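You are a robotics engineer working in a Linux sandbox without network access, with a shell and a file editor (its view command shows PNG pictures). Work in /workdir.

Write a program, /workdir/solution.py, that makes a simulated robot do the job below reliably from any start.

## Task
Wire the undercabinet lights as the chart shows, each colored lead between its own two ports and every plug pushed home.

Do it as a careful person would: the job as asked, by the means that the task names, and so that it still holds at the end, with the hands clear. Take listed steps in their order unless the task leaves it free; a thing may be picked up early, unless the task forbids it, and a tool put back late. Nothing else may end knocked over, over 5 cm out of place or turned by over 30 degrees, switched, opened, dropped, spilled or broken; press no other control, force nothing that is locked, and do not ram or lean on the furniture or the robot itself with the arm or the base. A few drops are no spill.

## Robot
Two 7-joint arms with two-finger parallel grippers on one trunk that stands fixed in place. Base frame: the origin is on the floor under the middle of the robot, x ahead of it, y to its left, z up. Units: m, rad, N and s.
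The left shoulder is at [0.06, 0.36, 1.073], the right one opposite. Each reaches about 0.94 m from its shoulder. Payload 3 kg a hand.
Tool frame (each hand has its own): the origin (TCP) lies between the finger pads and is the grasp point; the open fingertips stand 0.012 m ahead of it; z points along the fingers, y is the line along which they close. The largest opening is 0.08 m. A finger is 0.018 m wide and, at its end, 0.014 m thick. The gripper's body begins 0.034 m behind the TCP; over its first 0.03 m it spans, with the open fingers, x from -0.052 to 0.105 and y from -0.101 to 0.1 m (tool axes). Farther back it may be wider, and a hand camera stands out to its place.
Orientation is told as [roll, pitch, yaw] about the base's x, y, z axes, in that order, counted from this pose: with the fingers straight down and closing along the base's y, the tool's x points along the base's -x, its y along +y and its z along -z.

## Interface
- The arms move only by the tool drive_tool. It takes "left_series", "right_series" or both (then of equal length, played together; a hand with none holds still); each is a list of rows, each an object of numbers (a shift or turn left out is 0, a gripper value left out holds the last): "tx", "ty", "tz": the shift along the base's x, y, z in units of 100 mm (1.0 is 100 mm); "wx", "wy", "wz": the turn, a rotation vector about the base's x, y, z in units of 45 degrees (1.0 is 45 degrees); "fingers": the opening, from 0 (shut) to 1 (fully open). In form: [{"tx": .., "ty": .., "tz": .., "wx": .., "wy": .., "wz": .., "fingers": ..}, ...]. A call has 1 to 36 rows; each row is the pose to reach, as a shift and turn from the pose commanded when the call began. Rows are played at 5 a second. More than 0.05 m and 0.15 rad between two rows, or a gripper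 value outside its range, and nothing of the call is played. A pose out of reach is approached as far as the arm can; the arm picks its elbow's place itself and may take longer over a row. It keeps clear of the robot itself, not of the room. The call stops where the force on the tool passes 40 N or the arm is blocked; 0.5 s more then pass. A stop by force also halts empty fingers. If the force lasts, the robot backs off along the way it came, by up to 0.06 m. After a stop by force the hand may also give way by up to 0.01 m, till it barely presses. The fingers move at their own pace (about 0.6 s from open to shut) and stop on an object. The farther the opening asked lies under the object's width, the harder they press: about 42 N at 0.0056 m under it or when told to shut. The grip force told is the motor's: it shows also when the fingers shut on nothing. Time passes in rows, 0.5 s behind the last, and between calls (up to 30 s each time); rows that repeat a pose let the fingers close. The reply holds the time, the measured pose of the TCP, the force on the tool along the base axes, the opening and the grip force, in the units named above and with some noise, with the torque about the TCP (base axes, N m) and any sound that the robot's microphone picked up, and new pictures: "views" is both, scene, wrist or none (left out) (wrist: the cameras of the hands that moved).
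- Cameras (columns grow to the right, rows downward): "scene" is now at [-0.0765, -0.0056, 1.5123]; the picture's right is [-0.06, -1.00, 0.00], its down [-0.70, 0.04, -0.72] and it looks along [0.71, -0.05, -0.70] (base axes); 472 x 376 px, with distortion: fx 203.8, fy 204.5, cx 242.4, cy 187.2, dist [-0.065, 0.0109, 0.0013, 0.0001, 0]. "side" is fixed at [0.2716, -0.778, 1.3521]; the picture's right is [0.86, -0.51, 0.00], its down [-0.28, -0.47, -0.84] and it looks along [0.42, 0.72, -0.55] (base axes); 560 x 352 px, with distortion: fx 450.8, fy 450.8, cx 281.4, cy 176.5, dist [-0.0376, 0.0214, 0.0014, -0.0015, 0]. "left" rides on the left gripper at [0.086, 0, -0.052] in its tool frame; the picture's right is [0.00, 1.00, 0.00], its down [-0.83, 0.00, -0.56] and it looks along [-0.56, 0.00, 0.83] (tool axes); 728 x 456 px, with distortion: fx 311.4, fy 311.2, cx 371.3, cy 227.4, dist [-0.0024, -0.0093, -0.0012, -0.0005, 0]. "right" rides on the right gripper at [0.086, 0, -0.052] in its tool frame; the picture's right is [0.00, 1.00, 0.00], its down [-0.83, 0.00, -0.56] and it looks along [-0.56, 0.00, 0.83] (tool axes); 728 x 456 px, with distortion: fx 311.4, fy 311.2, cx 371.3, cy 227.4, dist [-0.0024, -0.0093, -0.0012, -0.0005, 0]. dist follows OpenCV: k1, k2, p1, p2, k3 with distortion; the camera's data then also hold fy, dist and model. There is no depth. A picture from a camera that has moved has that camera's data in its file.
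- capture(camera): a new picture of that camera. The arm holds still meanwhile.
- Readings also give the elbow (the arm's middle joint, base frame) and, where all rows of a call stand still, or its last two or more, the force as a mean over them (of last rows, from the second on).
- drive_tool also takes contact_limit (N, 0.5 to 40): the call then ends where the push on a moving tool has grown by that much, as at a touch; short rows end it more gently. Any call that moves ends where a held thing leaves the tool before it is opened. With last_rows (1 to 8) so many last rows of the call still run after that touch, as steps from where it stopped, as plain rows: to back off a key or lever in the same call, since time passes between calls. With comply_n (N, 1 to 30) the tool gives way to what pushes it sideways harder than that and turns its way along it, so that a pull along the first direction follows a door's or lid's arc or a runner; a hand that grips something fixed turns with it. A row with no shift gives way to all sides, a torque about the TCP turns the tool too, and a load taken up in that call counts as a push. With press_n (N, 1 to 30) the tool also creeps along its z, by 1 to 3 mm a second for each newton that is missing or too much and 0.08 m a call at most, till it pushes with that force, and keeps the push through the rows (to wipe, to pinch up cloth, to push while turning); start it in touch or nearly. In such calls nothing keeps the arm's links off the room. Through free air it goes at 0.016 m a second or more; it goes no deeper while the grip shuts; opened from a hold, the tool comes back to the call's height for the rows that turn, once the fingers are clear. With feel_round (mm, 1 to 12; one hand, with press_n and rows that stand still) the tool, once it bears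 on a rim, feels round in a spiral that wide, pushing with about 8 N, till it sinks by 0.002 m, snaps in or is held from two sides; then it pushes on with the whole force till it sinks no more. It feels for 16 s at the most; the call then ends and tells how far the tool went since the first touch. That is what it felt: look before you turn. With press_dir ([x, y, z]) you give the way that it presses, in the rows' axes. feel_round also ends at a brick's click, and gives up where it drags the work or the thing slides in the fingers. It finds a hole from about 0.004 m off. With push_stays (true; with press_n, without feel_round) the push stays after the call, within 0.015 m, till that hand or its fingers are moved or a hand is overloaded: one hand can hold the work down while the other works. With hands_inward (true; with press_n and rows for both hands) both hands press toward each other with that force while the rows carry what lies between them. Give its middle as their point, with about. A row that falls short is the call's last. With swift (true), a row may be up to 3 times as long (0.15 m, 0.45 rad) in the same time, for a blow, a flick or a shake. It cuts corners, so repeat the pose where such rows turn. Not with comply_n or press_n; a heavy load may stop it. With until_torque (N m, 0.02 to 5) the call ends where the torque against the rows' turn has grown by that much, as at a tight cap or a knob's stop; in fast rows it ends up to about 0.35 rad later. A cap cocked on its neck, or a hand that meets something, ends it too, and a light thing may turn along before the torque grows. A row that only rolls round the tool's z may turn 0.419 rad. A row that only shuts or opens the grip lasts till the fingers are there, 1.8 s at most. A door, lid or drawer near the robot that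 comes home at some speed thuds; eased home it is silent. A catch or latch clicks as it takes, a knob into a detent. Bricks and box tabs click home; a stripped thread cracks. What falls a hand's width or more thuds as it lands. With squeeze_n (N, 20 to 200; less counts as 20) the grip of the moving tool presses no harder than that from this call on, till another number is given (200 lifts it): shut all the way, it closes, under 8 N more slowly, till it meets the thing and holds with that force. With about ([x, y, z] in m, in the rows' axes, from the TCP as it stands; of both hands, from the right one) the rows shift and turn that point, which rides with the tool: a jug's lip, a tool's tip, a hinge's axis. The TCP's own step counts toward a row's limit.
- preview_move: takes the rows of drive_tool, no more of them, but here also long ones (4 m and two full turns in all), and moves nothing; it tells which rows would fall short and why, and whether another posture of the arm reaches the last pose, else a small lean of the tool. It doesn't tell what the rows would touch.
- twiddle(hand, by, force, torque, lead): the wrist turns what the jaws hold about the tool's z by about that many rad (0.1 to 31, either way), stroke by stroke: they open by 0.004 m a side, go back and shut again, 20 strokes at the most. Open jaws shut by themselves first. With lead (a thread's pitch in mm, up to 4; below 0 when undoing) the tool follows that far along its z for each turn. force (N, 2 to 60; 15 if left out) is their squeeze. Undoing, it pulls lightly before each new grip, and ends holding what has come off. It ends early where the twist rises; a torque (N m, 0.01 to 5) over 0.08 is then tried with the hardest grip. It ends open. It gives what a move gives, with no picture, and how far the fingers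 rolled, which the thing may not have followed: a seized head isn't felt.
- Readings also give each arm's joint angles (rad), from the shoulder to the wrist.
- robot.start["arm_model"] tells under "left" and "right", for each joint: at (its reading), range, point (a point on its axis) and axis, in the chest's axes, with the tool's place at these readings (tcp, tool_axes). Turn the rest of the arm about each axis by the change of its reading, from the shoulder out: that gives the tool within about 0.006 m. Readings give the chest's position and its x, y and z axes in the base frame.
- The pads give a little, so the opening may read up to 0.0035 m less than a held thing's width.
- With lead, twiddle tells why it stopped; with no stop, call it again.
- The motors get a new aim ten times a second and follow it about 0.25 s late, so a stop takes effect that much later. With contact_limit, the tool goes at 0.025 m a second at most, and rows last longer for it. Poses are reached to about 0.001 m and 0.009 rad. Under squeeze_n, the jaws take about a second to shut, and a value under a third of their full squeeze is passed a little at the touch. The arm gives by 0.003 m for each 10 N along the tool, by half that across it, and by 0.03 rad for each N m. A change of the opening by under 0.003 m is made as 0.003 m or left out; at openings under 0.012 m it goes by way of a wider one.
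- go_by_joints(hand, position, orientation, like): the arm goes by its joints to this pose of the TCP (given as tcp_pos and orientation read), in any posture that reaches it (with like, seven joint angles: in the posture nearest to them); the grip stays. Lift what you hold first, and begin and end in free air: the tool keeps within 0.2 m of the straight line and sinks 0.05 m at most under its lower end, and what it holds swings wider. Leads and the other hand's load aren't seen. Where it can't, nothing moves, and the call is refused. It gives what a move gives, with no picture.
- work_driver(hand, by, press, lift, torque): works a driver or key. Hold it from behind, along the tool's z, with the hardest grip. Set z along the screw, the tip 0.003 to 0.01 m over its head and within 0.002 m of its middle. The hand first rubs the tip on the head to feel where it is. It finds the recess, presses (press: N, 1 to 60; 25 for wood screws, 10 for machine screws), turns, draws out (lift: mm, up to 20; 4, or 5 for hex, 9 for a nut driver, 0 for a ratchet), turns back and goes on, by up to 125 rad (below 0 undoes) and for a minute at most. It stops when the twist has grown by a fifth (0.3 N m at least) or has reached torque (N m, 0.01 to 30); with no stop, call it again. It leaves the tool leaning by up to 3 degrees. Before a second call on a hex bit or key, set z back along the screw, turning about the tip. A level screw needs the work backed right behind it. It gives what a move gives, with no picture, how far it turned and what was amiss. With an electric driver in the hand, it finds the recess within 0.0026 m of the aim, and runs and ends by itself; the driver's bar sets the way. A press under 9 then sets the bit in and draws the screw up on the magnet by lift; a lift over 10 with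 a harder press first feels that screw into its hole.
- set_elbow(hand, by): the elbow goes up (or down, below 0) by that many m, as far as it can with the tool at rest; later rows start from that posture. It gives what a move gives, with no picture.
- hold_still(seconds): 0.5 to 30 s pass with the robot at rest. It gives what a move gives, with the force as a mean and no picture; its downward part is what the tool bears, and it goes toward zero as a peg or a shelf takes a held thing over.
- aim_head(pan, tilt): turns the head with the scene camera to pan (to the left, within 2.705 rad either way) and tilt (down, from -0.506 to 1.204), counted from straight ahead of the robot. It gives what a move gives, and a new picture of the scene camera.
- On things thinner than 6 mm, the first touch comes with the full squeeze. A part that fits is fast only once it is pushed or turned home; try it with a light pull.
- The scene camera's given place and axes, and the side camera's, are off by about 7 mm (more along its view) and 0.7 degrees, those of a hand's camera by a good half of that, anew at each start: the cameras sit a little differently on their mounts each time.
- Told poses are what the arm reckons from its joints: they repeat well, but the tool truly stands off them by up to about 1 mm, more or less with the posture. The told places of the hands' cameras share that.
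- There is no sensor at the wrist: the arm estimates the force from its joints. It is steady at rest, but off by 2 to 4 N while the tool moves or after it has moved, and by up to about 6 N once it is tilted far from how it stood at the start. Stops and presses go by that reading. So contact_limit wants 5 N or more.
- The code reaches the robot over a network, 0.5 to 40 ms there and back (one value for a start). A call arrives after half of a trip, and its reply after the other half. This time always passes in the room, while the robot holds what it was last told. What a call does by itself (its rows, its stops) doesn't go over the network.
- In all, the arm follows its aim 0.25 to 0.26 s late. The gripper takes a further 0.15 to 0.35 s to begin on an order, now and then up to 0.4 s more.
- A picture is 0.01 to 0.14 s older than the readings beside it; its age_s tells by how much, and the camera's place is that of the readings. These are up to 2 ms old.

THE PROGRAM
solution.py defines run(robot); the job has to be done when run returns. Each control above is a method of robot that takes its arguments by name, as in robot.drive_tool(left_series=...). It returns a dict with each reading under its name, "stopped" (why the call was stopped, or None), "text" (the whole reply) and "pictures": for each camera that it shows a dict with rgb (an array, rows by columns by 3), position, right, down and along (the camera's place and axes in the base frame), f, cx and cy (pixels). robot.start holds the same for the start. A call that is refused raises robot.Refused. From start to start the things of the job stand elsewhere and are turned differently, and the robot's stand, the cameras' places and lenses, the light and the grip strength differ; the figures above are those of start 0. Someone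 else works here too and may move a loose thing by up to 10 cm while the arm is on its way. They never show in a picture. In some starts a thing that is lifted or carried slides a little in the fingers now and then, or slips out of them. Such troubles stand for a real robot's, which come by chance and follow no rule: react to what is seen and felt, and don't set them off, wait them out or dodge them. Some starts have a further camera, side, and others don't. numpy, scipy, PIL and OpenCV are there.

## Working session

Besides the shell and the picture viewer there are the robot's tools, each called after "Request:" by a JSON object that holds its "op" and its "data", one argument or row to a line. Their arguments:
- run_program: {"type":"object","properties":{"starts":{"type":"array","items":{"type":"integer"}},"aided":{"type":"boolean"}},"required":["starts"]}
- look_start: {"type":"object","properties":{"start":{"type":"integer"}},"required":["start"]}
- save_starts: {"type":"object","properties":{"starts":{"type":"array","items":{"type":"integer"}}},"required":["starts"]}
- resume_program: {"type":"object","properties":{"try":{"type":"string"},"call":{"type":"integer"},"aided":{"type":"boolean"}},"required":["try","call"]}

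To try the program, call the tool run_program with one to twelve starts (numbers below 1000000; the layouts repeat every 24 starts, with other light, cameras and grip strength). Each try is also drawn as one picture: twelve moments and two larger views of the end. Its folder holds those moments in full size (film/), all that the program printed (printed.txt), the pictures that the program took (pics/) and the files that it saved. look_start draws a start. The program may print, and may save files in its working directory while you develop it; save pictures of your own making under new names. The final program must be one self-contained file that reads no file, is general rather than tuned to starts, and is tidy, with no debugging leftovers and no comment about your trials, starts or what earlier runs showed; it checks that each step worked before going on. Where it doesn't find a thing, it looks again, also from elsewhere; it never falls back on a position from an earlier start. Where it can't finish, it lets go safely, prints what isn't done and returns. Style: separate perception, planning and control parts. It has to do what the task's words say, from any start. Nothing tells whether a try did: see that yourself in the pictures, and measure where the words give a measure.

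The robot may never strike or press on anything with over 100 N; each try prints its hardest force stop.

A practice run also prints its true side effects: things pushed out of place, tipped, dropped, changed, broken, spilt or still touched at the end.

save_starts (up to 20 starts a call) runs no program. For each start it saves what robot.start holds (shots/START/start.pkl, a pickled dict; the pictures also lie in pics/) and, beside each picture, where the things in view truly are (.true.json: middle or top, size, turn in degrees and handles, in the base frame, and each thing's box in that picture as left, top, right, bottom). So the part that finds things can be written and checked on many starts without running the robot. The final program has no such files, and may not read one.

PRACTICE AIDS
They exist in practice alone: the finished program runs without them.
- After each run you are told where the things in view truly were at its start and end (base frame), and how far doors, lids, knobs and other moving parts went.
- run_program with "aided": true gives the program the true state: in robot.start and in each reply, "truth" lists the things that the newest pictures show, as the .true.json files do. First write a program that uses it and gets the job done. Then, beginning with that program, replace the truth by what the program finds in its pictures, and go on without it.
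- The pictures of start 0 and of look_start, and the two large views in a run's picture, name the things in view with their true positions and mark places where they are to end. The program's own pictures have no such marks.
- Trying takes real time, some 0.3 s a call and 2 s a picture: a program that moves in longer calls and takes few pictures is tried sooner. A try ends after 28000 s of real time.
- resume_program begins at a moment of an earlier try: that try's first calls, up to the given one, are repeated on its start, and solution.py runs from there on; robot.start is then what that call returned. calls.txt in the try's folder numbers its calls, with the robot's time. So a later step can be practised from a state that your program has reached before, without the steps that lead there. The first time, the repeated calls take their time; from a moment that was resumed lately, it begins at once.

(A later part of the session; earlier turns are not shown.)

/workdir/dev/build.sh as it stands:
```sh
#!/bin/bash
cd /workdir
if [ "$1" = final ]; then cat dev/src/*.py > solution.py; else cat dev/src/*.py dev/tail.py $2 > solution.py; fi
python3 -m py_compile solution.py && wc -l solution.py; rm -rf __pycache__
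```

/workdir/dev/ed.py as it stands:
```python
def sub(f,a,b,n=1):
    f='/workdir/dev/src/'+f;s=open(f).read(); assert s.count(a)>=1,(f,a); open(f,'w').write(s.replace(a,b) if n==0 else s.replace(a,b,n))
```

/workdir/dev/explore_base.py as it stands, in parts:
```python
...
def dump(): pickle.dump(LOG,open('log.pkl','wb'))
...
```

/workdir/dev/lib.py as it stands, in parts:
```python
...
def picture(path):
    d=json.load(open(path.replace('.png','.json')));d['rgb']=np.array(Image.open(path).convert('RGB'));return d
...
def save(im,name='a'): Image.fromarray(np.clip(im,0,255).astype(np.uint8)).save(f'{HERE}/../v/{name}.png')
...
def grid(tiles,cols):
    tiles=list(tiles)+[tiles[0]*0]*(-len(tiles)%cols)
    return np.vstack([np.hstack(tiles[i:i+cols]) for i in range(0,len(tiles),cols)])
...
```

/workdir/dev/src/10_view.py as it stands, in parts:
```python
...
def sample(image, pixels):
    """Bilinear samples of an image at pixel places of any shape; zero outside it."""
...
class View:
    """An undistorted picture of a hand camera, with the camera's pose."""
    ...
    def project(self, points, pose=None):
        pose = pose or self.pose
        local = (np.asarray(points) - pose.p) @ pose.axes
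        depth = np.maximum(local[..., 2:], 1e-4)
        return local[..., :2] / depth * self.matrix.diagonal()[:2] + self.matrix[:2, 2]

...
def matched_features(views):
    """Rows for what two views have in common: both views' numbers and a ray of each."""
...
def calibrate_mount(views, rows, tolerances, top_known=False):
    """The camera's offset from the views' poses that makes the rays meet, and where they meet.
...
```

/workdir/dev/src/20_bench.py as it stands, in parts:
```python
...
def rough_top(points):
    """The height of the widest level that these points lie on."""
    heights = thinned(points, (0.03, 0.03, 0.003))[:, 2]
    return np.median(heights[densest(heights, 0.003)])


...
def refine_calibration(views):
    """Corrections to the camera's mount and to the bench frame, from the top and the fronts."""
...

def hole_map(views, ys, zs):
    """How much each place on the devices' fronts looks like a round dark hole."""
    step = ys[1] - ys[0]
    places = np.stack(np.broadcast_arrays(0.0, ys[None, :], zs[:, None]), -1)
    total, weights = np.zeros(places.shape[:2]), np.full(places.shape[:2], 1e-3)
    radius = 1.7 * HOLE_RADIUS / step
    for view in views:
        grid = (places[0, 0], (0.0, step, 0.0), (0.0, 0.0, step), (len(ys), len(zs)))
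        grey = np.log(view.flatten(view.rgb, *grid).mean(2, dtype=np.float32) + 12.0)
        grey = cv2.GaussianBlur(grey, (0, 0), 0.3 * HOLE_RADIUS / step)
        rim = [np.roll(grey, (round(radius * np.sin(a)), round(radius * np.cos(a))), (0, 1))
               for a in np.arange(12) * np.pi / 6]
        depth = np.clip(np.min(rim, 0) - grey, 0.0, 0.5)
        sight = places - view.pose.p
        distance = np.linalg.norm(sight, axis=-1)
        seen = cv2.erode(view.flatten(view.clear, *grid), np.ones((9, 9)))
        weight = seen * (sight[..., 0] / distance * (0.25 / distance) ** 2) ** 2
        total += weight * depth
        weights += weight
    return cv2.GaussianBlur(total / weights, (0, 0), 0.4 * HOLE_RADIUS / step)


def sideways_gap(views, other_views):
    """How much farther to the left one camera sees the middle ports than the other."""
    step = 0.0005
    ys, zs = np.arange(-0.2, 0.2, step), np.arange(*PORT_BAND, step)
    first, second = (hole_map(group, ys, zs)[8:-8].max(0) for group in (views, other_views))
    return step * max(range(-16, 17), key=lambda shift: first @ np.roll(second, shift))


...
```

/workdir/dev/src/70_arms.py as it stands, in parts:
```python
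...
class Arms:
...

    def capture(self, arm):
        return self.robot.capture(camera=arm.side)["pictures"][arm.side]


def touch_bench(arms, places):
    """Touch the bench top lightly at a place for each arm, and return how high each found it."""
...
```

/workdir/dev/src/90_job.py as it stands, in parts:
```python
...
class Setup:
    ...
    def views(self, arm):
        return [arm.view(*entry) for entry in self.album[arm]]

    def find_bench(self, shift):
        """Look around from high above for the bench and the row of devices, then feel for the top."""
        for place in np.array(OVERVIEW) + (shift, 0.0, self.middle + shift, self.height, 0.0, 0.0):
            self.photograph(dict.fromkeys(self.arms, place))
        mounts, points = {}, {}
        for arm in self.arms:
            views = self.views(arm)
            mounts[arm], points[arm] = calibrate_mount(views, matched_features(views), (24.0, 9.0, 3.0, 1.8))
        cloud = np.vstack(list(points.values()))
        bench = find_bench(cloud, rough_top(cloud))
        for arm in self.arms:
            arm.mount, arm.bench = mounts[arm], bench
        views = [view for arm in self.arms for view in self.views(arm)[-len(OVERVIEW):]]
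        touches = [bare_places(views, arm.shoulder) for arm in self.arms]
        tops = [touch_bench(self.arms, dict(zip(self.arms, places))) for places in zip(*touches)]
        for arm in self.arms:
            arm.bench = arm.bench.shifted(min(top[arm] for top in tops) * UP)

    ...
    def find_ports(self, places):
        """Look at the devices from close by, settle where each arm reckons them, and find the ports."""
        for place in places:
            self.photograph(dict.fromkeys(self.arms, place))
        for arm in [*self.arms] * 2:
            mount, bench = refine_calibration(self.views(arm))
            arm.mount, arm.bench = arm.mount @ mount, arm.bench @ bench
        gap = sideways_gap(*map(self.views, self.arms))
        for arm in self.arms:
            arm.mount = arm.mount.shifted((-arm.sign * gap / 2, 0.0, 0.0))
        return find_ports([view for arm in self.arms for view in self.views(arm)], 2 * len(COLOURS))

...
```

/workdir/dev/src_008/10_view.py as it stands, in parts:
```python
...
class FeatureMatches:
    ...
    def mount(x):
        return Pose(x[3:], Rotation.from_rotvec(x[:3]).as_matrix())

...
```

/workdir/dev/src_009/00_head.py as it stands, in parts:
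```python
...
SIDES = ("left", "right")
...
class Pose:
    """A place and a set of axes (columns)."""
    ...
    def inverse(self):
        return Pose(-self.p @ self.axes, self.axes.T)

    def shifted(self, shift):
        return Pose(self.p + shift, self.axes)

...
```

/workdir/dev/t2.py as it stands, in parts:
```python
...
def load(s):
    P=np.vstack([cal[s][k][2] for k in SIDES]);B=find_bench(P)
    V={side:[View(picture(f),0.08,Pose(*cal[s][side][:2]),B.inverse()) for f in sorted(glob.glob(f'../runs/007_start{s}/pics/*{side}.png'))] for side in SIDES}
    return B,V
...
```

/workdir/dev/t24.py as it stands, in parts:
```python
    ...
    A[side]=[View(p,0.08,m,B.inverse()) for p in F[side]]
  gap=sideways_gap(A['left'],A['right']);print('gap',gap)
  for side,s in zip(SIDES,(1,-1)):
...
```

```bash
cd /workdir/dev; cut -c1-230 ../runs/010_start3/log.txt; grep -E 'calib|ports|7\.0\}|PIN' ../runs/010_start2/log.txt | cut -c1-150
```

```text
  #1 drive_tool t 1.9 [('l', 6), ('r', 6)] {'views': 'wrist'}  
  #2 drive_tool t 3.6 [('l', 5), ('r', 5)] {'views': 'wrist'}  
  #3 drive_tool t 5.1 [('l', 5), ('r', 5)] {'views': 'wrist'}  
  #4 drive_tool t 6.7 [('l', 5), ('r', 5)] {'views': 'wrist'}  
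  #5 drive_tool t 11.0 [('l', 4), ('r', 4)]   
  #6 drive_tool t 12.4 [('l', 1), ('r', 1)]   
  #7 drive_tool t 15.5 [('l', 17)] {'contact_limit': 7.0} ([0.6357, -0.0207, 0.7521], [-1.0, -1.0, 1.0], 0.0) stopped in row 13 (left hand): the force on the tool changed by as much as was asked; the commanded pose now lies on the
  #8 drive_tool t 16.6 [('l', 3)]  ([0.6349, -0.0197, 0.8228], [-0.0, -2.0, 1.0], 0.0)  
  #9 drive_tool t 19.8 [('r', 17)] {'contact_limit': 7.0} ([0.6647, -0.3109, 0.7524], [-1.0, 2.0, 3.0], 0.0) stopped in row 13 (right hand): the force on the tool changed by as much as was asked; the commanded pose now lies on the
  #10 drive_tool t 20.9 [('r', 3)]  ([0.664, -0.3102, 0.8231], [-0.0, 0.0, 1.0], 0.0)  
  #11 drive_tool t 22.2 [('l', 4), ('r', 4)]   
  #12 drive_tool t 22.9 [('l', 1), ('r', 1)]   
  #13 drive_tool t 26.0 [('l', 18)] {'contact_limit': 7.0} ([0.7356, 0.1193, 0.7522], [-1.0, -1.0, 1.0], 0.0) stopped in row 13 (left hand): the force on the tool changed by as much as was asked; the commanded pose now lies on the
  #14 drive_tool t 27.1 [('l', 3)]  ([0.7351, 0.1193, 0.8221], [-1.0, -2.0, -0.0], 0.0)  
  #15 drive_tool t 30.2 [('r', 17)] {'contact_limit': 7.0} ([0.713, -0.3907, 0.7524], [0.0, 1.0, 1.0], 0.0) stopped in row 13 (right hand): the force on the tool changed by as much as was asked; the commanded pose now lies on the 
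  #16 drive_tool t 31.3 [('r', 3)]  ([0.7136, -0.3915, 0.8218], [-0.0, 2.0, -0.0], 0.0)  
calibrated 2.4191 ('left', [2.1, -0.9, -0.5], [799.9, -161.2, 740.1], -0.2) ('right', [-2.6, 2.5, 0.7], [799.9, -161.2, 740.4], -0.2)
  #17 drive_tool t 33.0 [('l', 6), ('r', 6)] {'views': 'wrist'}  
  #18 drive_tool t 34.9 [('l', 6), ('r', 6)] {'views': 'wrist'}  
  #19 drive_tool t 36.9 [('l', 6), ('r', 6)] {'views': 'wrist'}  
calibrated 3.054 ('left', [2.5, -0.9, -0.2], [800.2, -161.2, 740.1], -0.08) ('right', [-4.8, 2.1, 0.5], [799.3, -161.2, 740.4], -0.0)
  #20 drive_tool t 41.9 [('r', 7), ('l', 7)] {'views': 'wrist'}  
ports [0.334, 0.2635, 0.1985, 0.1535, 0.1085, 0.0305, -0.045, -0.09, -0.135, -0.1805, -0.2555, -0.3465] 0.0345 ryrykbkbgwwg
  #21 drive_tool t 44.2 [('l', 8), ('r', 8)] {'views': 'wrist'}  
  #22 drive_tool t 46.3 [('l', 4), ('r', 4)] {'views': 'wrist'}  
SURVEY 0 cpu 1.3 views 4 plugs 12  filled [] blue->5 right WIRE cost 0.34 plug [-126.9, 96.0, 7.0] h20 r0 open 27 tilt 12 tw 0 grip [-1.7, 0.0, 8.4]
  #23 drive_tool t 50.3 [('l', 10), ('r', 10)]   
  #24 capture t 50.3 [] {'camera': 'right'}  
 confirm cpu 0.1 blue->5 right WIRE cost 0.34 plug [-126.9, 95.9, 6.9] h20 r0 open 27 tilt 12 tw 0 grip [-1.7, 0.0, 8.4]
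  #25 drive_tool t 51.1 [('r', 1)]  ([0.6626, -0.0692, 0.7897], [-2.0, -0.0, 2.0], 0.0274)  
  #26 drive_tool t 53.1 [('r', 7)] {'contact_limit': 10.0} ([0.6694, -0.0672, 0.7546], [-2.0, 1.0, 2.0], 0.0274)  
  #27 drive_tool t 54.2 [('r', 1)]  ([0.6693, -0.0672, 0.7545], [-2.0, 1.0, 3.0], 0.0133)  
  #28 drive_tool t 62.1 [('r', 7)] {'contact_limit': 14.0} ([0.7445, -0.1316, 0.7819], [-3.0, 2.0, 3.0], 0.0131)  
  #29 capture t 62.1 [] {'camera': 'right'}  
  #30 drive_tool t 64.2 [('r', 8)] {'contact_limit': 12.0} ([0.7758, -0.1291, 0.7821], [-12.0, 2.0, 2.0], 0.0131)  
  #31 drive_tool t 65.5 [('r', 4)] {'contact_limit': 33.0} ([0.7809, -0.1286, 0.782], [-38.0, -1.0, 11.0], 0.0133)  ['heard: snap']
 PUSH ok [-14.9, 32.6, 34.4] h0 r-1
  #32 drive_tool t 67.0 [('r', 2)]  ([0.7814, -0.1294, 0.7818], [-2.0, -0.0, 1.0], 0.0242)  
  #33 drive_tool t 68.2 [('r', 3)]  ([0.766, -0.1297, 0.8584], [-2.0, -1.0, 2.0], 0.0242)  
  #34 drive_tool t 70.8 [('l', 10), ('r', 10)] {'views': 'wrist'}  
  #35 drive_tool t 73.0 [('l', 4), ('r', 4)] {'views': 'wrist'}  
SURVEY 1 cpu 1.5 views 4 plugs 12  filled [5] black->6 right WIRE cost 0.39 plug [-44.9, -52.5, 6.9] h2 r-0 open 27 tilt 12 tw 0 grip [-4.7, 0.0, 9.1]
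  #36 drive_tool t 77.3 [('l', 8), ('r', 8)]   
  #37 capture t 77.3 [] {'camera': 'right'}  
 confirm cpu 0.1 black->6 right WIRE cost 0.39 plug [-45.0, -52.5, 6.9] h2 r-0 open 27 tilt 12 tw 0 grip [-4.7, 0.0, 9.1]
  #38 drive_tool t 78.2 [('r', 1)]  ([0.7412, -0.2152, 0.7894], [-2.0, 0.0, 2.0], 0.0269)  
  #39 drive_tool t 80.1 [('r', 7)] {'contact_limit': 10.0} ([0.748, -0.2149, 0.7545], [-2.0, 2.0, 2.0], 0.0269)  
  #40 drive_tool t 81.4 [('r', 1)]  ([0.748, -0.215, 0.7546], [-2.0, 1.0, 2.0], 0.0131)  
  #41 drive_tool t 85.8 [('r', 4)] {'contact_limit': 14.0} ([0.7415, -0.2074, 0.7813], [-1.0, 2.0, 3.0], 0.0131)  
  #42 capture t 85.8 [] {'camera': 'right'}  
  #43 drive_tool t 88.3 [('r', 9)] {'contact_limit': 12.0} ([0.769, -0.2078, 0.7816], [-2.0, 0.0, -0.0], 0.0131) stopped in row 9 (right hand): the force on the tool changed by as much as was asked; the commanded pose now lies on 
  #44 drive_tool t 89.7 [('r', 6)] {'contact_limit': 33.0} ([0.7692, -0.2066, 0.7798], [-5.0, 1.0, -0.0], 0.0131) stopped in row 5 (right hand): the force on the tool changed by as much as was asked; the commanded pose now lies on
  #45 drive_tool t 94.5 [('r', 2)] {'press_n': 20.0, 'feel_round': 7.0, 'press_dir': [0.9999999998489917, -1.7378624773393826e-05, 0.0]} ([0.7745, -0.2038, 0.7818], [-4.0, 1.0, 0.0], 0.0131) stopped in row 2 (right hand): it sank 
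  #46 drive_tool t 96.0 [('r', 4)] {'contact_limit': 40.0} ([0.7788, -0.2042, 0.7822], [-7.0, 2.0, 1.0], 0.0131) stopped in row 4 (right hand): the force on the tool passed its limit at 43 N (the readings are from after the stop);
 PUSH ok [-14.3, -43.0, 34.3] h-0 r-2
  #47 drive_tool t 97.3 [('r', 2)]  ([0.7799, -0.2046, 0.7809], [-1.0, 1.0, 0.0], 0.0242)  
  #48 drive_tool t 98.4 [('r', 3)]  ([0.7659, -0.2041, 0.8567], [-2.0, 1.0, 1.0], 0.0242)  
  #49 drive_tool t 101.1 [('l', 7), ('r', 7)]   
END 101.1
  #7 drive_tool t 13.5 [('l', 17)] {'contact_limit': 7.0} ([0.7035, 0.1793, 0.753], [-2.0, 0.0, 3.0], 0.0) stopped in row 13 (left hand): the force on
  #9 drive_tool t 18.0 [('r', 17)] {'contact_limit': 7.0} ([0.734, -0.1011, 0.7527], [-0.0, 0.0, 2.0], 0.0) stopped in row 14 (right hand): the force 
  #13 drive_tool t 24.4 [('l', 17)] {'contact_limit': 7.0} ([0.6439, 0.1896, 0.753], [-2.0, 1.0, 1.0], 0.0) stopped in row 13 (left hand): the force o
  #15 drive_tool t 28.6 [('r', 17)] {'contact_limit': 7.0} ([0.5936, -0.12, 0.7525], [2.0, -1.0, 1.0], 0.0) stopped in row 13 (right hand): the force 
calibrated 2.4596 ('left', [3.1, -2.6, -4.5], [799.0, 39.3, 741.0], -0.0) ('right', [0.1, 2.5, -1.4], [799.0, 39.3, 740.5], -0.0)
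calibrated 3.0679 ('left', [2.4, -1.3, -5.1], [799.1, 39.3, 741.0], -0.01) ('right', [-0.4, 0.8, -1.8], [798.8, 39.3, 740.5], 0.07)
ports [0.335, 0.265, 0.2, 0.155, 0.11, 0.0325, -0.043, -0.088, -0.1335, -0.1785, -0.254, -0.345] 0.0343 ryrykbkbgwwg
```

```bash
cd /workdir/dev; cat > t26.py <<'EOF'
from lib import *
ims=[]
for name in sys.argv[1:]:
  L=pickle.load(open(f'../runs/{name}/log.pkl','rb'));S=[e for e in L if e['kind']=='setup'][0]
  for side in SIDES:
    m=Pose(*S['arms'][side][:2]);V=[View(picture(f),0.08,m) for f in sorted(glob.glob(f'../runs/{name}/pics/*{side}.png'))[:8]]
    cam=View.CAMERA_IN_TOOL@m
    ys=np.arange(0.030,0.050,0.0001);zs=np.linspace(-0.012,0.016,141)
    G=np.median([np.log(v.rgb.mean(2,dtype=np.float32)+12) for v in V],0)
    t=[sample(G,V[0].project(np.stack(np.broadcast_arrays(-0.009,s*ys[None],zs[:,None]),-1),cam)) for s in (1,-1)]
    ims.append(np.vstack(t))
    pr=[ndimage.gaussian_filter1d(x[45:105].mean(0),3,order=1) for x in t]
    e=[ys[p.argmin()] for p in pr]
    print(name,side,'mount x %.1f'%(m.p[0]*1000),'edges',np.round(e,4),'-> true x %.2f'%((m.p[0]-(e[0]-e[1])/2)*1000),np.round([p.min()*10 for p in pr],2))
save((grid(ims,8)-2.6)*90)
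EOF
python3 t26.py 009_start13 009_start3 009_start5 010_start3 010_start2 008_start1 008_start4 008_start12
```

```text
009_start13 left mount x -0.5 edges [0.0384 0.04  ] -> true x 0.25 [-0.64 -0.9 ]
009_start13 right mount x -1.5 edges [0.0403 0.0408] -> true x -1.27 [-0.6  -0.75]
009_start3 left mount x 0.7 edges [0.0375 0.0425] -> true x 3.16 [-0.6  -0.83]
009_start3 right mount x -3.9 edges [0.0388 0.0419] -> true x -2.39 [-0.89 -0.81]
009_start5 left mount x -1.9 edges [0.0397 0.0401] -> true x -1.68 [-0.72 -0.88]
009_start5 right mount x 1.3 edges [0.0408 0.0404] -> true x 1.08 [-0.89 -0.77]
010_start3 left mount x 2.5 edges [0.0394 0.041 ] -> true x 3.28 [-0.65 -0.95]
010_start3 right mount x -4.8 edges [0.0376 0.0427] -> true x -2.29 [-0.86 -0.81]
010_start2 left mount x 2.4 edges [0.0407 0.0401] -> true x 2.13 [-0.67 -0.87]
010_start2 right mount x -0.4 edges [0.04   0.0409] -> true x 0.04 [-0.79 -0.66]
008_start1 left mount x -0.9 edges [0.0409 0.0395] -> true x -1.55 [-0.66 -0.82]
008_start1 right mount x -2.3 edges [0.0409 0.0394] -> true x -3.02 [-0.84 -0.67]
008_start4 left mount x -4.7 edges [0.0405 0.0403] -> true x -4.77 [-0.55 -0.71]
008_start4 right mount x 2.6 edges [0.0398 0.0395] -> true x 2.48 [-0.67 -0.72]
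008_start12 left mount x 3.0 edges [0.0401 0.0403] -> true x 3.14 [-0.55 -0.56]
008_start12 right mount x -2.5 edges [0.0401 0.0403] -> true x -2.40 [-0.53 -0.79]
```

View /workdir/v/a.png

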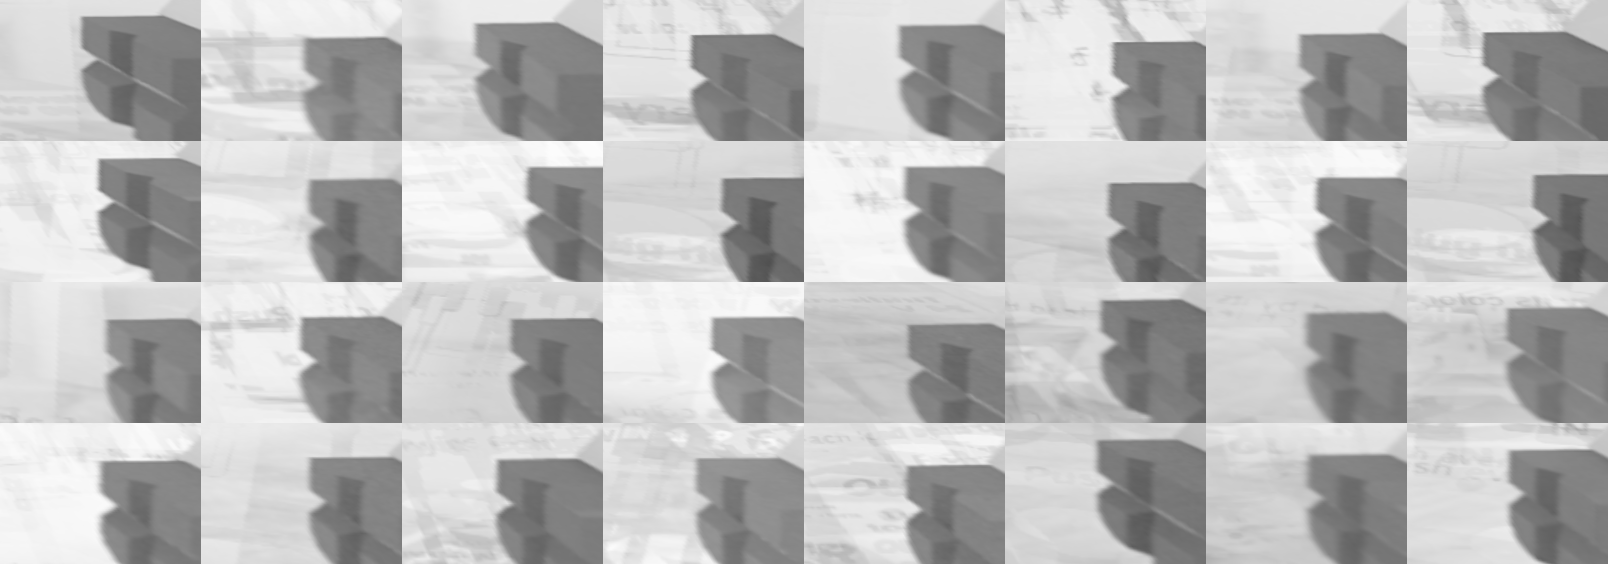

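```bash
cd /workdir/dev; cat > t27.py <<'EOF'
from lib import *
def fing(V):
    cam=View.CAMERA_IN_TOOL@V[0].mount
    ys=np.arange(0.030,0.050,0.0001);zs=np.arange(-0.014,0.008,0.0001)
    G=np.median([np.log(v.rgb.mean(2,dtype=np.float32)+12) for v in V],0)
    t=[sample(G,V[0].project(np.stack(np.broadcast_arrays(-0.0085,s*ys[None],zs[:,None]),-1),cam)) for s in (1,-1)]
    e=[ys[ndimage.gaussian_filter1d(x[110:140].mean(0),3,order=1).argmin()] for x in t]
    z=[zs[ndimage.gaussian_filter1d(x[:,125:150].mean(1),3,order=1).argmin()] for x in t]
    return np.round(1000*np.r_[(e[0]-e[1])/2,np.mean(e),np.mean(z)],1)
for name in sys.argv[1:]:
  F={side:[picture(f) for f in sorted(glob.glob(f'../runs/{name}/pics/*{side}.png'))[:8]] for side in SIDES};M={};P=[]
  for side in SIDES:
    V=[View(p,0.08) for p in F[side][:5]];M[side],q=calibrate_mount(V,matched_features(V),(24.,9.,3.,1.8));P.append(q)
  P=np.vstack(P);B0=find_bench(P,rough_top(P))
  pickle.dump((M['left'].p,M['left'].axes,M['right'].p,M['right'].axes,B0.p,B0.axes),open(f'/tmp/rough_{name}.pkl','wb'))
  for side in SIDES:
    B=Pose(np.r_[B0.p[:2],0.7404],B0.axes);m=M[side];f0=fing([View(p,0.08,m) for p in F[side][:5]])
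    for k in range(2):
        dm,db=refine_calibration([View(p,0.08,m,B.inverse()) for p in F[side]]);m=m@dm;B=B@db
    print(name,side,(m.p*1000).round(1),(B.p[0]*1000).round(1),'rough',f0,'fine',fing([View(p,0.08,m) for p in F[side]]))
EOF
python3 t27.py 009_start13 009_start3 009_start5 009_start2 010_start3 010_start2 008_start1 008_start4 008_start12 008_start13
```

```text
009_start13 left [-0.8 -3.3  9.6] 801.5 rough [-0.2 39.2 -7.7] fine [-0.8 40.  -5.1]
009_start13 right [-1.3  0.7 -4.9] 800.1 rough [ 0.2 39.9 -5.7] fine [ 0.1 40.  -5.7]
009_start3 left [ 0.9 -0.7 -0.8] 800.4 rough [-1.5 40.1 -5.5] fine [-2.3 40.  -5.8]
009_start3 right [-3.5  2.1 -0.3] 799.1 rough [-0.3 40.6 -2.9] fine [-1.2 40.1 -6.1]
009_start5 left [-2.1 -4.3  1.5] 799.2 rough [ 0.3 39.6 -6.1] fine [-0.4 40.1 -5.5]
009_start5 right [ 1.2 -1.5 -3. ] 801.0 rough [ 0.3 40.2 -4.3] fine [ 0.2 39.6 -5.5]
009_start2 left [ 1.2 -1.1 -5.5] 799.4 rough [ 0.2 39.7 -7.4] fine [-0.9 40.2 -5.2]
009_start2 right [-0.8  1.  -2.5] 799.4 rough [ 0.4 41.  -4.8] fine [-0.6 40.2 -6.1]
010_start3 left [ 1.  -0.6 -0.4] 800.3 rough [-1.2 40.  -5.4] fine [-2.3 39.9 -5.7]
010_start3 right [-3.3  2.1  0.5] 799.3 rough [-0.5 39.6 -6.1] fine [-1.  39.8 -5.8]
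010_start2 left [ 1.8 -1.4 -5.5] 799.1 rough [ 0.8 40.4 -3.2] fine [-0.3 40.2 -4.8]
010_start2 right [ 0.   0.7 -1.8] 798.7 rough [-0.3 39.4 -7. ] fine [ 0.  40.2 -5.4]
008_start1 left [-0.7  2.2 -4.8] 800.8 rough [ 0.  40.3 -4.3] fine [ 0.8 39.8 -5.6]
008_start1 right [-2.3 -0.5  2.8] 798.8 rough [ 1.  40.8 -3.1] fine [ 0.8 40.3 -5. ]
008_start4 left [-4.4  2.2  2.1] 799.8 rough [ 0.  40.  -5.9] fine [ 0.2 39.9 -4.8]
008_start4 right [2.7 2.2 1.8] 798.9 rough [ 0.1 39.5 -7.5] fine [ 0.2 40.  -6. ]
008_start12 left [ 2.8  4.2 -2.8] 799.8 rough [-0.1 40.5 -4.8] fine [-0.3 40.2 -5.1]
008_start12 right [-2.2  2.5  0.4] 798.9 rough [ 0.1 40.5 -5.8] fine [ 0.1 40.2 -6.3]
008_start13 left [-0.2 -2.8  9.1] 801.1 rough [-0.4 39.6 -6. ] fine [-0.5 40.  -5.6]
008_start13 right [-1.3  0.7 -5.1] 799.2 rough [-0.1 40.4 -3.8] fine [ 0.  40.1 -5.9]
```

```bash
cd /workdir/dev; python3 - <<'EOF'
from ed import sub
sub('20_bench.py','''def hole_map(''','''def finger_offset(views):
    """How far to the right of the tool's middle the camera sees the middle between the open fingers."""
    view = views[-1]
    grey = np.median([np.log(each.rgb.mean(2, dtype=np.float32) + 12.0) for each in views], 0)
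    ys, zs = view.opening / 2 + np.arange(-0.006, 0.006, 0.0001), np.linspace(-0.003, 0.0, 10)
    edges = []
    for sign in (1, -1):
        pad = np.stack(np.broadcast_arrays(-0.0085, sign * ys[None, :], zs[:, None]), -1)
        profile = sample(grey, view.project(pad, View.CAMERA_IN_TOOL @ view.mount)).mean(0)
        edges.append(ys[ndimage.gaussian_filter1d(profile, 3.0, order=1).argmin()])
    return (edges[0] - edges[1]) / 2 if abs(sum(edges) - view.opening) < 0.002 else 0.0


def hole_map(''')
sub('90_job.py','''        gap = sideways_gap(*map(self.views, self.arms))
        for arm in self.arms:
            arm.mount = arm.mount.shifted((-arm.sign * gap / 2, 0.0, 0.0))
''','''        for arm in self.arms:
            arm.mount = arm.mount.shifted((-finger_offset(self.views(arm)), 0.0, 0.0))
        gap = sideways_gap(*map(self.views, self.arms))
        for arm in self.arms:
            arm.bench = arm.bench.shifted(arm.bench.axes[:, 1] * arm.sign * gap / 2)
''')
sub('70_arms.py','''    def capture(self, arm):
        return self.robot.capture(camera=arm.side)["pictures"][arm.side]
''','''    def capture(self, arm):
        """A picture from a hand at rest; its next rows then count from where it truly came to stand."""
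        arm.aim = arm.measured
        return self.robot.capture(camera=arm.side)["pictures"][arm.side]
''')
EOF
sed -i 's|  gap=sideways_gap|  for side in SIDES:\n    d=finger_offset(A[side]);print(side,round(d*1000,1),end=" ")\n    for v in A[side]: v.pose=v.pose@Pose(np.array([-d,0,0]),np.eye(3))\n  gap=sideways_gap|' t24.py; python3 t24.py 009_start13 009_start2 009_start3 009_start5 008_start1 008_start4 | grep -A3 gap | grep -v '^--'
```

```text
left -0.9 right 0.0 gap -0.0015
row z [np.float64(35.0), np.float64(34.0)]
[ 225.5  155.5   90.    45.     0.   -78.5 -154.  -199.5 -244.5 -290.
 -365.5 -457. ] 0.03450000000000002
left -0.9 right -0.8 gap -0.0035
row z [np.float64(35.0), np.float64(34.5)]
[ 225.5  155.5   90.    45.     0.   -78.5 -154.  -199.5 -245.  -290.5
 -366.5 -458. ] 0.03475000000000002
left -2.3 right -1.2 gap -0.003
row z [np.float64(34.5), np.float64(34.5)]
[ 226.   155.5   90.5   45.     0.   -78.5 -154.  -199.5 -244.5 -290.
 -365.5 -456.5] 0.03450000000000002
left -0.5 right 0.2 gap 0.002
row z [np.float64(34.5), np.float64(34.5)]
[ 225.5  155.    90.    45.     0.   -78.  -153.5 -199.  -244.  -288.5
 -364.5 -455.5] 0.03450000000000002
left 0.9 right 0.8 gap 0.0
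row z [np.float64(35.0), np.float64(36.0)]
[ 225.   155.    89.5   44.5    0.   -78.  -153.5 -198.5 -243.5 -288.5
 -364.  -455. ] 0.03500000000000002
left 0.3 right 0.1 gap -0.0035
row z [np.float64(34.5), np.float64(35.0)]
[ 225.   155.    90.    45.     0.   -78.  -153.5 -198.5 -243.5 -289.
 -364.5 -456. ] 0.03475000000000002
```

```bash
cd /workdir/dev; ./build.sh
```

```text
1703 solution.py
```

Request:
{"op": "run_program", "data": {
  "starts": [6,7,8,10,11,15,16,17],
  "aided": true
}}

```text
start 6: the program ran to its end; ended at 455 s after 215 calls; force stops 0; side effects: none; picture: runs/011_start6/film.png
truly, at the start (base frame, m): yellow lead middle [0.584, 0.238, 0.743]; yellow plug middle [0.681, 0.216, 0.747], turned -119.0 degrees; yellow plug middle [0.653, 0.167, 0.747], turned -119.0 degrees; red lead middle [0.578, 0.046, 0.743]; red plug middle [0.672, 0.079, 0.747], turned -87.0 degrees; red plug middle [0.675, 0.023, 0.747], turned -87.0 degrees; blue lead middle [0.641, -0.076, 0.743]; blue plug middle [0.736, -0.047, 0.747], turned -89.0 degrees; blue plug middle [0.736, -0.103, 0.747], turned -89.0 degrees; black lead middle [0.669, -0.199, 0.743]; black plug middle [0.743, -0.146, 0.747], turned -58.0 degrees; black plug middle [0.772, -0.193, 0.747], turned -58.0 degrees; white lead middle [0.613, -0.276, 0.743]; white plug middle [0.707, -0.246, 0.747], turned -89.0 degrees; white plug middle [0.709, -0.302, 0.747], turned -89.0 degrees; green lead middle [0.606, -0.424, 0.743]
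truly, at the end (base frame, m): yellow lead middle [0.693, 0.1, 0.757]; yellow plug middle [0.786, 0.155, 0.775], turned -90.0 degrees; yellow plug middle [0.786, 0.045, 0.775], turned -90.0 degrees; red lead middle [0.698, 0.149, 0.755]; red plug middle [0.786, 0.225, 0.775], turned -90.0 degrees; red plug middle [0.785, 0.089, 0.775], turned -89.0 degrees; blue lead middle [0.695, -0.122, 0.758]; blue plug middle [0.786, -0.078, 0.775], turned -90.0 degrees; blue plug middle [0.786, -0.199, 0.775], turned -91.0 degrees; black lead middle [0.699, -0.095, 0.764]; black plug middle [0.785, -0.001, 0.775], turned -88.0 degrees; black plug middle [0.786, -0.154, 0.775], turned -90.0 degrees; white lead middle [0.692, -0.326, 0.757]; white plug middle [0.786, -0.289, 0.775], turned -90.0 degrees; white plug middle [0.786, -0.364, 0.775], turned -90.0 degrees; green lead middle [0.703, -0.349, 0.763]
All plugs are home.

start 7: the program ran to its end; ended at 499 s after 235 calls; force stops 0; side effects: none; picture: runs/011_start7/film.png
truly, at the start (base frame, m): yellow lead middle [0.639, 0.239, 0.743]; yellow plug middle [0.735, 0.217, 0.747], turned -119.0 degrees; yellow plug middle [0.708, 0.168, 0.747], turned -119.0 degrees; red lead middle [0.594, 0.055, 0.743]; red plug middle [0.691, 0.08, 0.747], turned -92.0 degrees; red plug middle [0.688, 0.024, 0.747], turned -92.0 degrees; blue lead middle [0.599, -0.151, 0.743]; blue plug middle [0.677, -0.09, 0.747], turned -68.0 degrees; blue plug middle [0.698, -0.142, 0.747], turned -68.0 degrees; black lead middle [0.668, -0.238, 0.743]; black plug middle [0.756, -0.191, 0.747], turned -78.0 degrees; black plug middle [0.767, -0.246, 0.747], turned -78.0 degrees; white lead middle [0.598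, -0.261, 0.744]; white plug middle [0.692, -0.295, 0.747], turned -125.0 degrees; white plug middle [0.658, -0.339, 0.747], turned -127.0 degrees; green lead middle [0.618, -0.409, 0.743]
truly, at the end (base frame, m): yellow lead middle [0.701, 0.058, 0.758]; yellow plug middle [0.785, 0.105, 0.776], turned -90.0 degrees; yellow plug middle [0.786, -0.005, 0.775], turned -90.0 degrees; red lead middle [0.694, 0.108, 0.756]; red plug middle [0.786, 0.175, 0.775], turned -90.0 degrees; red plug middle [0.786, 0.04, 0.775], turned -90.0 degrees; blue lead middle [0.693, -0.188, 0.757]; blue plug middle [0.786, -0.128, 0.775], turned -90.0 degrees; blue plug middle [0.786, -0.248, 0.775], turned -90.0 degrees; black lead middle [0.697, -0.134, 0.757]; black plug middle [0.785, -0.05, 0.776], turned -90.0 degrees; black plug middle [0.786, -0.203, 0.775], turned -90.0 degrees; white lead middle [0.692, -0.377, 0.758]; white plug middle [0.786, -0.338, 0.775], turned -90.0 degrees; white plug middle [0.786, -0.414, 0.775], turned -90.0 degrees; green lead middle [0.705, -0.399, 0.756]
All plugs are home.

start 8: the program ran to its end; ended at 470 s after 217 calls; force stops 0; side effects: none; picture: runs/011_start8/film.png
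truly, at the start (base frame, m): yellow lead middle [0.593, 0.275, 0.743]; yellow plug middle [0.692, 0.277, 0.747], turned -105.0 degrees; yellow plug middle [0.677, 0.223, 0.747], turned -105.0 degrees; red lead middle [0.597, 0.069, 0.743]; red plug middle [0.664, 0.142, 0.747], turned -59.0 degrees; red plug middle [0.693, 0.094, 0.747], turned -58.0 degrees; blue lead middle [0.555, 0.009, 0.744]; blue plug middle [0.65, 0.031, 0.747], turned -97.0 degrees; blue plug middle [0.65, -0.029, 0.747], turned -93.0 degrees; black lead middle [0.595, -0.157, 0.743]; black plug middle [0.679, -0.102, 0.747], turned -73.0 degrees; black plug middle [0.694, -0.156, 0.748], turned -75.0 degrees; white lead middle [0.628, -0.212, 0.744]; white plug middle [0.728, -0.222, 0.747], turned -109.0 degrees; white plug middle [0.706, -0.272, 0.747], turned -112.0 degrees; green lead middle [0.645, -0.384, 0.743]
truly, at the end (base frame, m): yellow lead middle [0.696, 0.145, 0.758]; yellow plug middle [0.786, 0.205, 0.775], turned -90.0 degrees; yellow plug middle [0.786, 0.095, 0.775], turned -177.0 degrees; red lead middle [0.694, 0.205, 0.757]; red plug middle [0.786, 0.275, 0.775], turned -90.0 degrees; red plug middle [0.786, 0.14, 0.775], turned -90.0 degrees; blue lead middle [0.697, -0.064, 0.757]; blue plug middle [0.785, -0.027, 0.775], turned -92.0 degrees; blue plug middle [0.785, -0.148, 0.775], turned -92.0 degrees; black lead middle [0.718, -0.025, 0.757]; black plug middle [0.786, 0.05, 0.775], turned -90.0 degrees; black plug middle [0.786, -0.103, 0.775], turned -90.0 degrees; white lead middle [0.695, -0.262, 0.757]; white plug middle [0.786, -0.238, 0.775], turned -91.0 degrees; white plug middle [0.786, -0.314, 0.775], turned -91.0 degrees; green lead middle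 [0.703, -0.299, 0.762]
All plugs are home.

start 10: the program ran to its end; ended at 693 s after 347 calls; force stops 1, the hardest at 42 N; side effects: none; picture: runs/011_start10/film.png
truly, at the start (base frame, m): yellow lead middle [0.641, 0.447, 0.743]; yellow plug middle [0.733, 0.411, 0.747], turned -128.0 degrees; yellow plug middle [0.699, 0.367, 0.747], turned -128.0 degrees; red lead middle [0.675, 0.164, 0.743]; red plug middle [0.746, 0.233, 0.747], turned -62.0 degrees; red plug middle [0.772, 0.184, 0.747], turned -62.0 degrees; blue lead middle [0.621, 0.079, 0.744]; blue plug middle [0.694, 0.151, 0.748], turned -59.0 degrees; blue plug middle [0.715, 0.099, 0.747], turned -61.0 degrees; black lead middle [0.622, 0.008, 0.745]; black plug middle [0.721, -0.008, 0.747], turned -114.0 degrees; black plug middle [0.696, -0.056, 0.747], turned -115.0 degrees; white lead middle [0.613, -0.127, 0.743]; white plug middle [0.71, -0.115, 0.747], turned -97.0 degrees; white plug middle [0.704, -0.17, 0.747], turned -102.0 degrees; green lead middle [0.572, -0.221, 0.743]
truly, at the end (base frame, m): yellow lead middle [0.699, 0.257, 0.763]; yellow plug middle [0.786, 0.305, 0.775], turned -90.0 degrees; yellow plug middle [0.785, 0.195, 0.775], turned -83.0 degrees; red lead middle [0.698, 0.289, 0.758]; red plug middle [0.786, 0.375, 0.775], turned -90.0 degrees; red plug middle [0.786, 0.24, 0.775], turned -90.0 degrees; blue lead middle [0.698, 0.032, 0.759]; blue plug middle [0.786, 0.072, 0.775], turned -90.0 degrees; blue plug middle [0.786, -0.049, 0.775], turned -91.0 degrees; black lead middle [0.697, 0.065, 0.757]; black plug middle [0.786, 0.15, 0.775], turned -90.0 degrees; black plug middle [0.786, -0.004, 0.775], turned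 -90.0 degrees; white lead middle [0.694, -0.182, 0.756]; white plug middle [0.786, -0.139, 0.775], turned -90.0 degrees; white plug middle [0.786, -0.214, 0.775], turned -90.0 degrees; green lead middle [0.703, -0.2, 0.762]
All plugs are home.

start 11: the program ran to its end; ended at 436 s after 209 calls; force stops 1, the hardest at 52 N; side effects: none; picture: runs/011_start11/film.png
truly, at the start (base frame, m): yellow lead middle [0.646, 0.229, 0.743]; yellow plug middle [0.745, 0.227, 0.747], turned -107.0 degrees; yellow plug middle [0.729, 0.174, 0.747], turned -107.0 degrees; red lead middle [0.589, 0.112, 0.743]; red plug middle [0.689, 0.11, 0.747], turned -107.0 degrees; red plug middle [0.672, 0.057, 0.747], turned -107.0 degrees; blue lead middle [0.659, -0.073, 0.743]; blue plug middle [0.743, -0.022, 0.747], turned -75.0 degrees; blue plug middle [0.758, -0.076, 0.747], turned -75.0 degrees; black lead middle [0.602, -0.16, 0.743]; black plug middle [0.701, -0.154, 0.747], turned -103.0 degrees; black plug middle [0.689, -0.208, 0.747], turned -103.0 degrees; white lead middle [0.652, -0.262, 0.743]; white plug middle [0.75, -0.248, 0.747], turned -98.0 degrees; white plug middle [0.742, -0.303, 0.747], turned -98.0 degrees; green lead middle [0.671, -0.522, 0.743]
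truly, at the end (base frame, m): yellow lead middle [0.694, 0.097, 0.757]; yellow plug middle [0.785, 0.155, 0.776], turned -90.0 degrees; yellow plug middle [0.786, 0.045, 0.775], turned -90.0 degrees; red lead middle [0.694, 0.158, 0.758]; red plug middle [0.786, 0.225, 0.775], turned -90.0 degrees; red plug middle [0.786, 0.09, 0.775], turned -90.0 degrees; blue lead middle [0.693, -0.138, 0.757]; blue plug middle [0.786, -0.078, 0.775], turned -90.0 degrees; blue plug middle [0.786, -0.199, 0.775], turned -90.0 degrees; black lead middle [0.696, -0.08, 0.759]; black plug middle [0.785, 0.0, 0.776], turned -91.0 degrees; black plug middle [0.785, -0.154, 0.775], turned -89.0 degrees; white lead middle [0.692, -0.326, 0.757]; white plug middle [0.786, -0.289, 0.775], turned -90.0 degrees; white plug middle [0.786, -0.364, 0.775], turned -90.0 degrees; green lead middle [0.703, -0.348, 0.762]
All plugs are home.

start 15: the program ran to its end; ended at 523 s after 239 calls; force stops 3, the hardest at 46 N; side effects: none; picture: runs/011_start15/film.png
truly, at the start (base frame, m): yellow lead middle [0.601, 0.376, 0.743]; yellow plug middle [0.7, 0.381, 0.747], turned -104.0 degrees; yellow plug middle [0.686, 0.326, 0.747], turned -104.0 degrees; red lead middle [0.637, 0.227, 0.743]; red plug middle [0.733, 0.25, 0.747], turned -93.0 degrees; red plug middle [0.73, 0.194, 0.747], turned -93.0 degrees; blue lead middle [0.545, 0.003, 0.742]; blue plug middle [0.624, 0.063, 0.747], turned -69.0 degrees; blue plug middle [0.644, 0.011, 0.747], turned -69.0 degrees; black lead middle [0.608, -0.061, 0.743]; black plug middle [0.71, -0.053, 0.747], turned -115.0 degrees; black plug middle [0.686, -0.104, 0.747], turned -115.0 degrees; white lead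 middle [0.66, -0.191, 0.743]; white plug middle [0.754, -0.158, 0.747], turned -87.0 degrees; white plug middle [0.757, -0.213, 0.747], turned -87.0 degrees; green lead middle [0.565, -0.346, 0.743]
truly, at the end (base frame, m): yellow lead middle [0.693, 0.199, 0.758]; yellow plug middle [0.786, 0.255, 0.776], turned -90.0 degrees; yellow plug middle [0.785, 0.145, 0.775], turned -91.0 degrees; red lead middle [0.695, 0.257, 0.757]; red plug middle [0.785, 0.324, 0.775], turned -89.0 degrees; red plug middle [0.786, 0.19, 0.775], turned -90.0 degrees; blue lead middle [0.71, -0.05, 0.763]; blue plug middle [0.786, -0.099, 0.775], turned -90.0 degrees; blue plug middle [0.786, 0.022, 0.775], turned -90.0 degrees; black lead middle [0.698, 0.012, 0.757]; black plug middle [0.786, 0.1, 0.775], turned -90.0 degrees; black plug middle [0.786, -0.054, 0.775], turned -90.0 degrees; white lead middle [0.722, -0.234, 0.762]; white plug middle [0.786, -0.189, 0.775], turned -90.0 degrees; white plug middle [0.785, -0.264, 0.774], turned -91.0 degrees; green lead middle [0.702, -0.25, 0.77]
All plugs are home.

start 16: the program ran to its end; ended at 538 s after 246 calls; force stops 1, the hardest at 42 N; side effects: none; picture: runs/011_start16/film.png
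truly, at the start (base frame, m): yellow lead middle [0.575, 0.295, 0.743]; yellow plug middle [0.67, 0.267, 0.747], turned -123.0 degrees; yellow plug middle [0.639, 0.22, 0.747], turned -123.0 degrees; red lead middle [0.66, 0.125, 0.743]; red plug middle [0.752, 0.163, 0.747], turned -84.0 degrees; red plug middle [0.758, 0.107, 0.747], turned -84.0 degrees; blue lead middle [0.575, -0.039, 0.743]; blue plug middle [0.668, -0.004, 0.747], turned -86.0 degrees; blue plug middle [0.672, -0.06, 0.747], turned -86.0 degrees; black lead middle [0.653, -0.168, 0.743]; black plug middle [0.752, -0.158, 0.747], turned -101.0 degrees; black plug middle [0.742, -0.213, 0.747], turned -101.0 degrees; white lead middle [0.666, -0.337, 0.743]; white plug middle [0.74, -0.27, 0.747], turned -64.0 degrees; white plug middle [0.764, -0.321, 0.747], turned -64.0 degrees; green lead middle [0.635, -0.448, 0.743]
truly, at the end (base frame, m): yellow lead middle [0.737, 0.067, 0.769]; yellow plug middle [0.786, 0.155, 0.775], turned -89.0 degrees; yellow plug middle [0.786, 0.045, 0.775], turned 71.0 degrees; red lead middle [0.694, 0.158, 0.756]; red plug middle [0.786, 0.225, 0.775], turned -90.0 degrees; red plug middle [0.786, 0.09, 0.774], turned -90.0 degrees; blue lead middle [0.697, -0.133, 0.758]; blue plug middle [0.786, -0.078, 0.775], turned -90.0 degrees; blue plug middle [0.786, -0.198, 0.775], turned -90.0 degrees; black lead middle [0.696, -0.078, 0.757]; black plug middle [0.786, 0.0, 0.775], turned -89.0 degrees; black plug middle [0.786, -0.153, 0.775], turned -90.0 degrees; white lead middle [0.692, -0.325, 0.756]; white plug middle [0.786, -0.288, 0.775], turned -90.0 degrees; white plug middle [0.785, -0.364, 0.774], turned -91.0 degrees; green lead middle [0.703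, -0.348, 0.762]
All plugs are home.

start 17: the program ran to its end; ended at 466 s after 221 calls; force stops 0; side effects: none; picture: runs/011_start17/film.png
truly, at the start (base frame, m): yellow lead middle [0.618, 0.101, 0.744]; yellow plug middle [0.696, 0.159, 0.747], turned -71.0 degrees; yellow plug middle [0.717, 0.109, 0.747], turned -69.0 degrees; red lead middle [0.616, 0.082, 0.744]; red plug middle [0.712, 0.06, 0.748], turned -116.0 degrees; red plug middle [0.687, 0.015, 0.747], turned -115.0 degrees; blue lead middle [0.634, -0.098, 0.743]; blue plug middle [0.732, -0.078, 0.747], turned -95.0 degrees; blue plug middle [0.727, -0.134, 0.747], turned -95.0 degrees; black lead middle [0.602, -0.211, 0.743]; black plug middle [0.701, -0.214, 0.747], turned -108.0 degrees; black plug middle [0.684, -0.267, 0.747], turned -108.0 degrees; white lead middle [0.669, -0.329, 0.743]; white plug middle [0.768, -0.32, 0.747], turned -101.0 degrees; white plug middle [0.757, -0.375, 0.747], turned -101.0 degrees; green lead middle [0.583, -0.52, 0.743]
truly, at the end (base frame, m): yellow lead middle [0.698, 0.076, 0.769]; yellow plug middle [0.786, 0.105, 0.775], turned -90.0 degrees; yellow plug middle [0.785, -0.005, 0.774], turned -91.0 degrees; red lead middle [0.715, 0.118, 0.769]; red plug middle [0.786, 0.175, 0.775], turned 90.0 degrees; red plug middle [0.785, 0.04, 0.775], turned -91.0 degrees; blue lead middle [0.696, -0.181, 0.758]; blue plug middle [0.786, -0.128, 0.775], turned -90.0 degrees; blue plug middle [0.786, -0.249, 0.775], turned -90.0 degrees; black lead middle [0.696, -0.128, 0.757]; black plug middle [0.786, -0.05, 0.775], turned -90.0 degrees; black plug middle [0.786, -0.204, 0.775], turned -90.0 degrees; white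 lead middle [0.692, -0.375, 0.757]; white plug middle [0.786, -0.339, 0.775], turned -90.0 degrees; white plug middle [0.786, -0.414, 0.775], turned -90.0 degrees; green lead middle [0.703, -0.4, 0.763]
All plugs are home.
```

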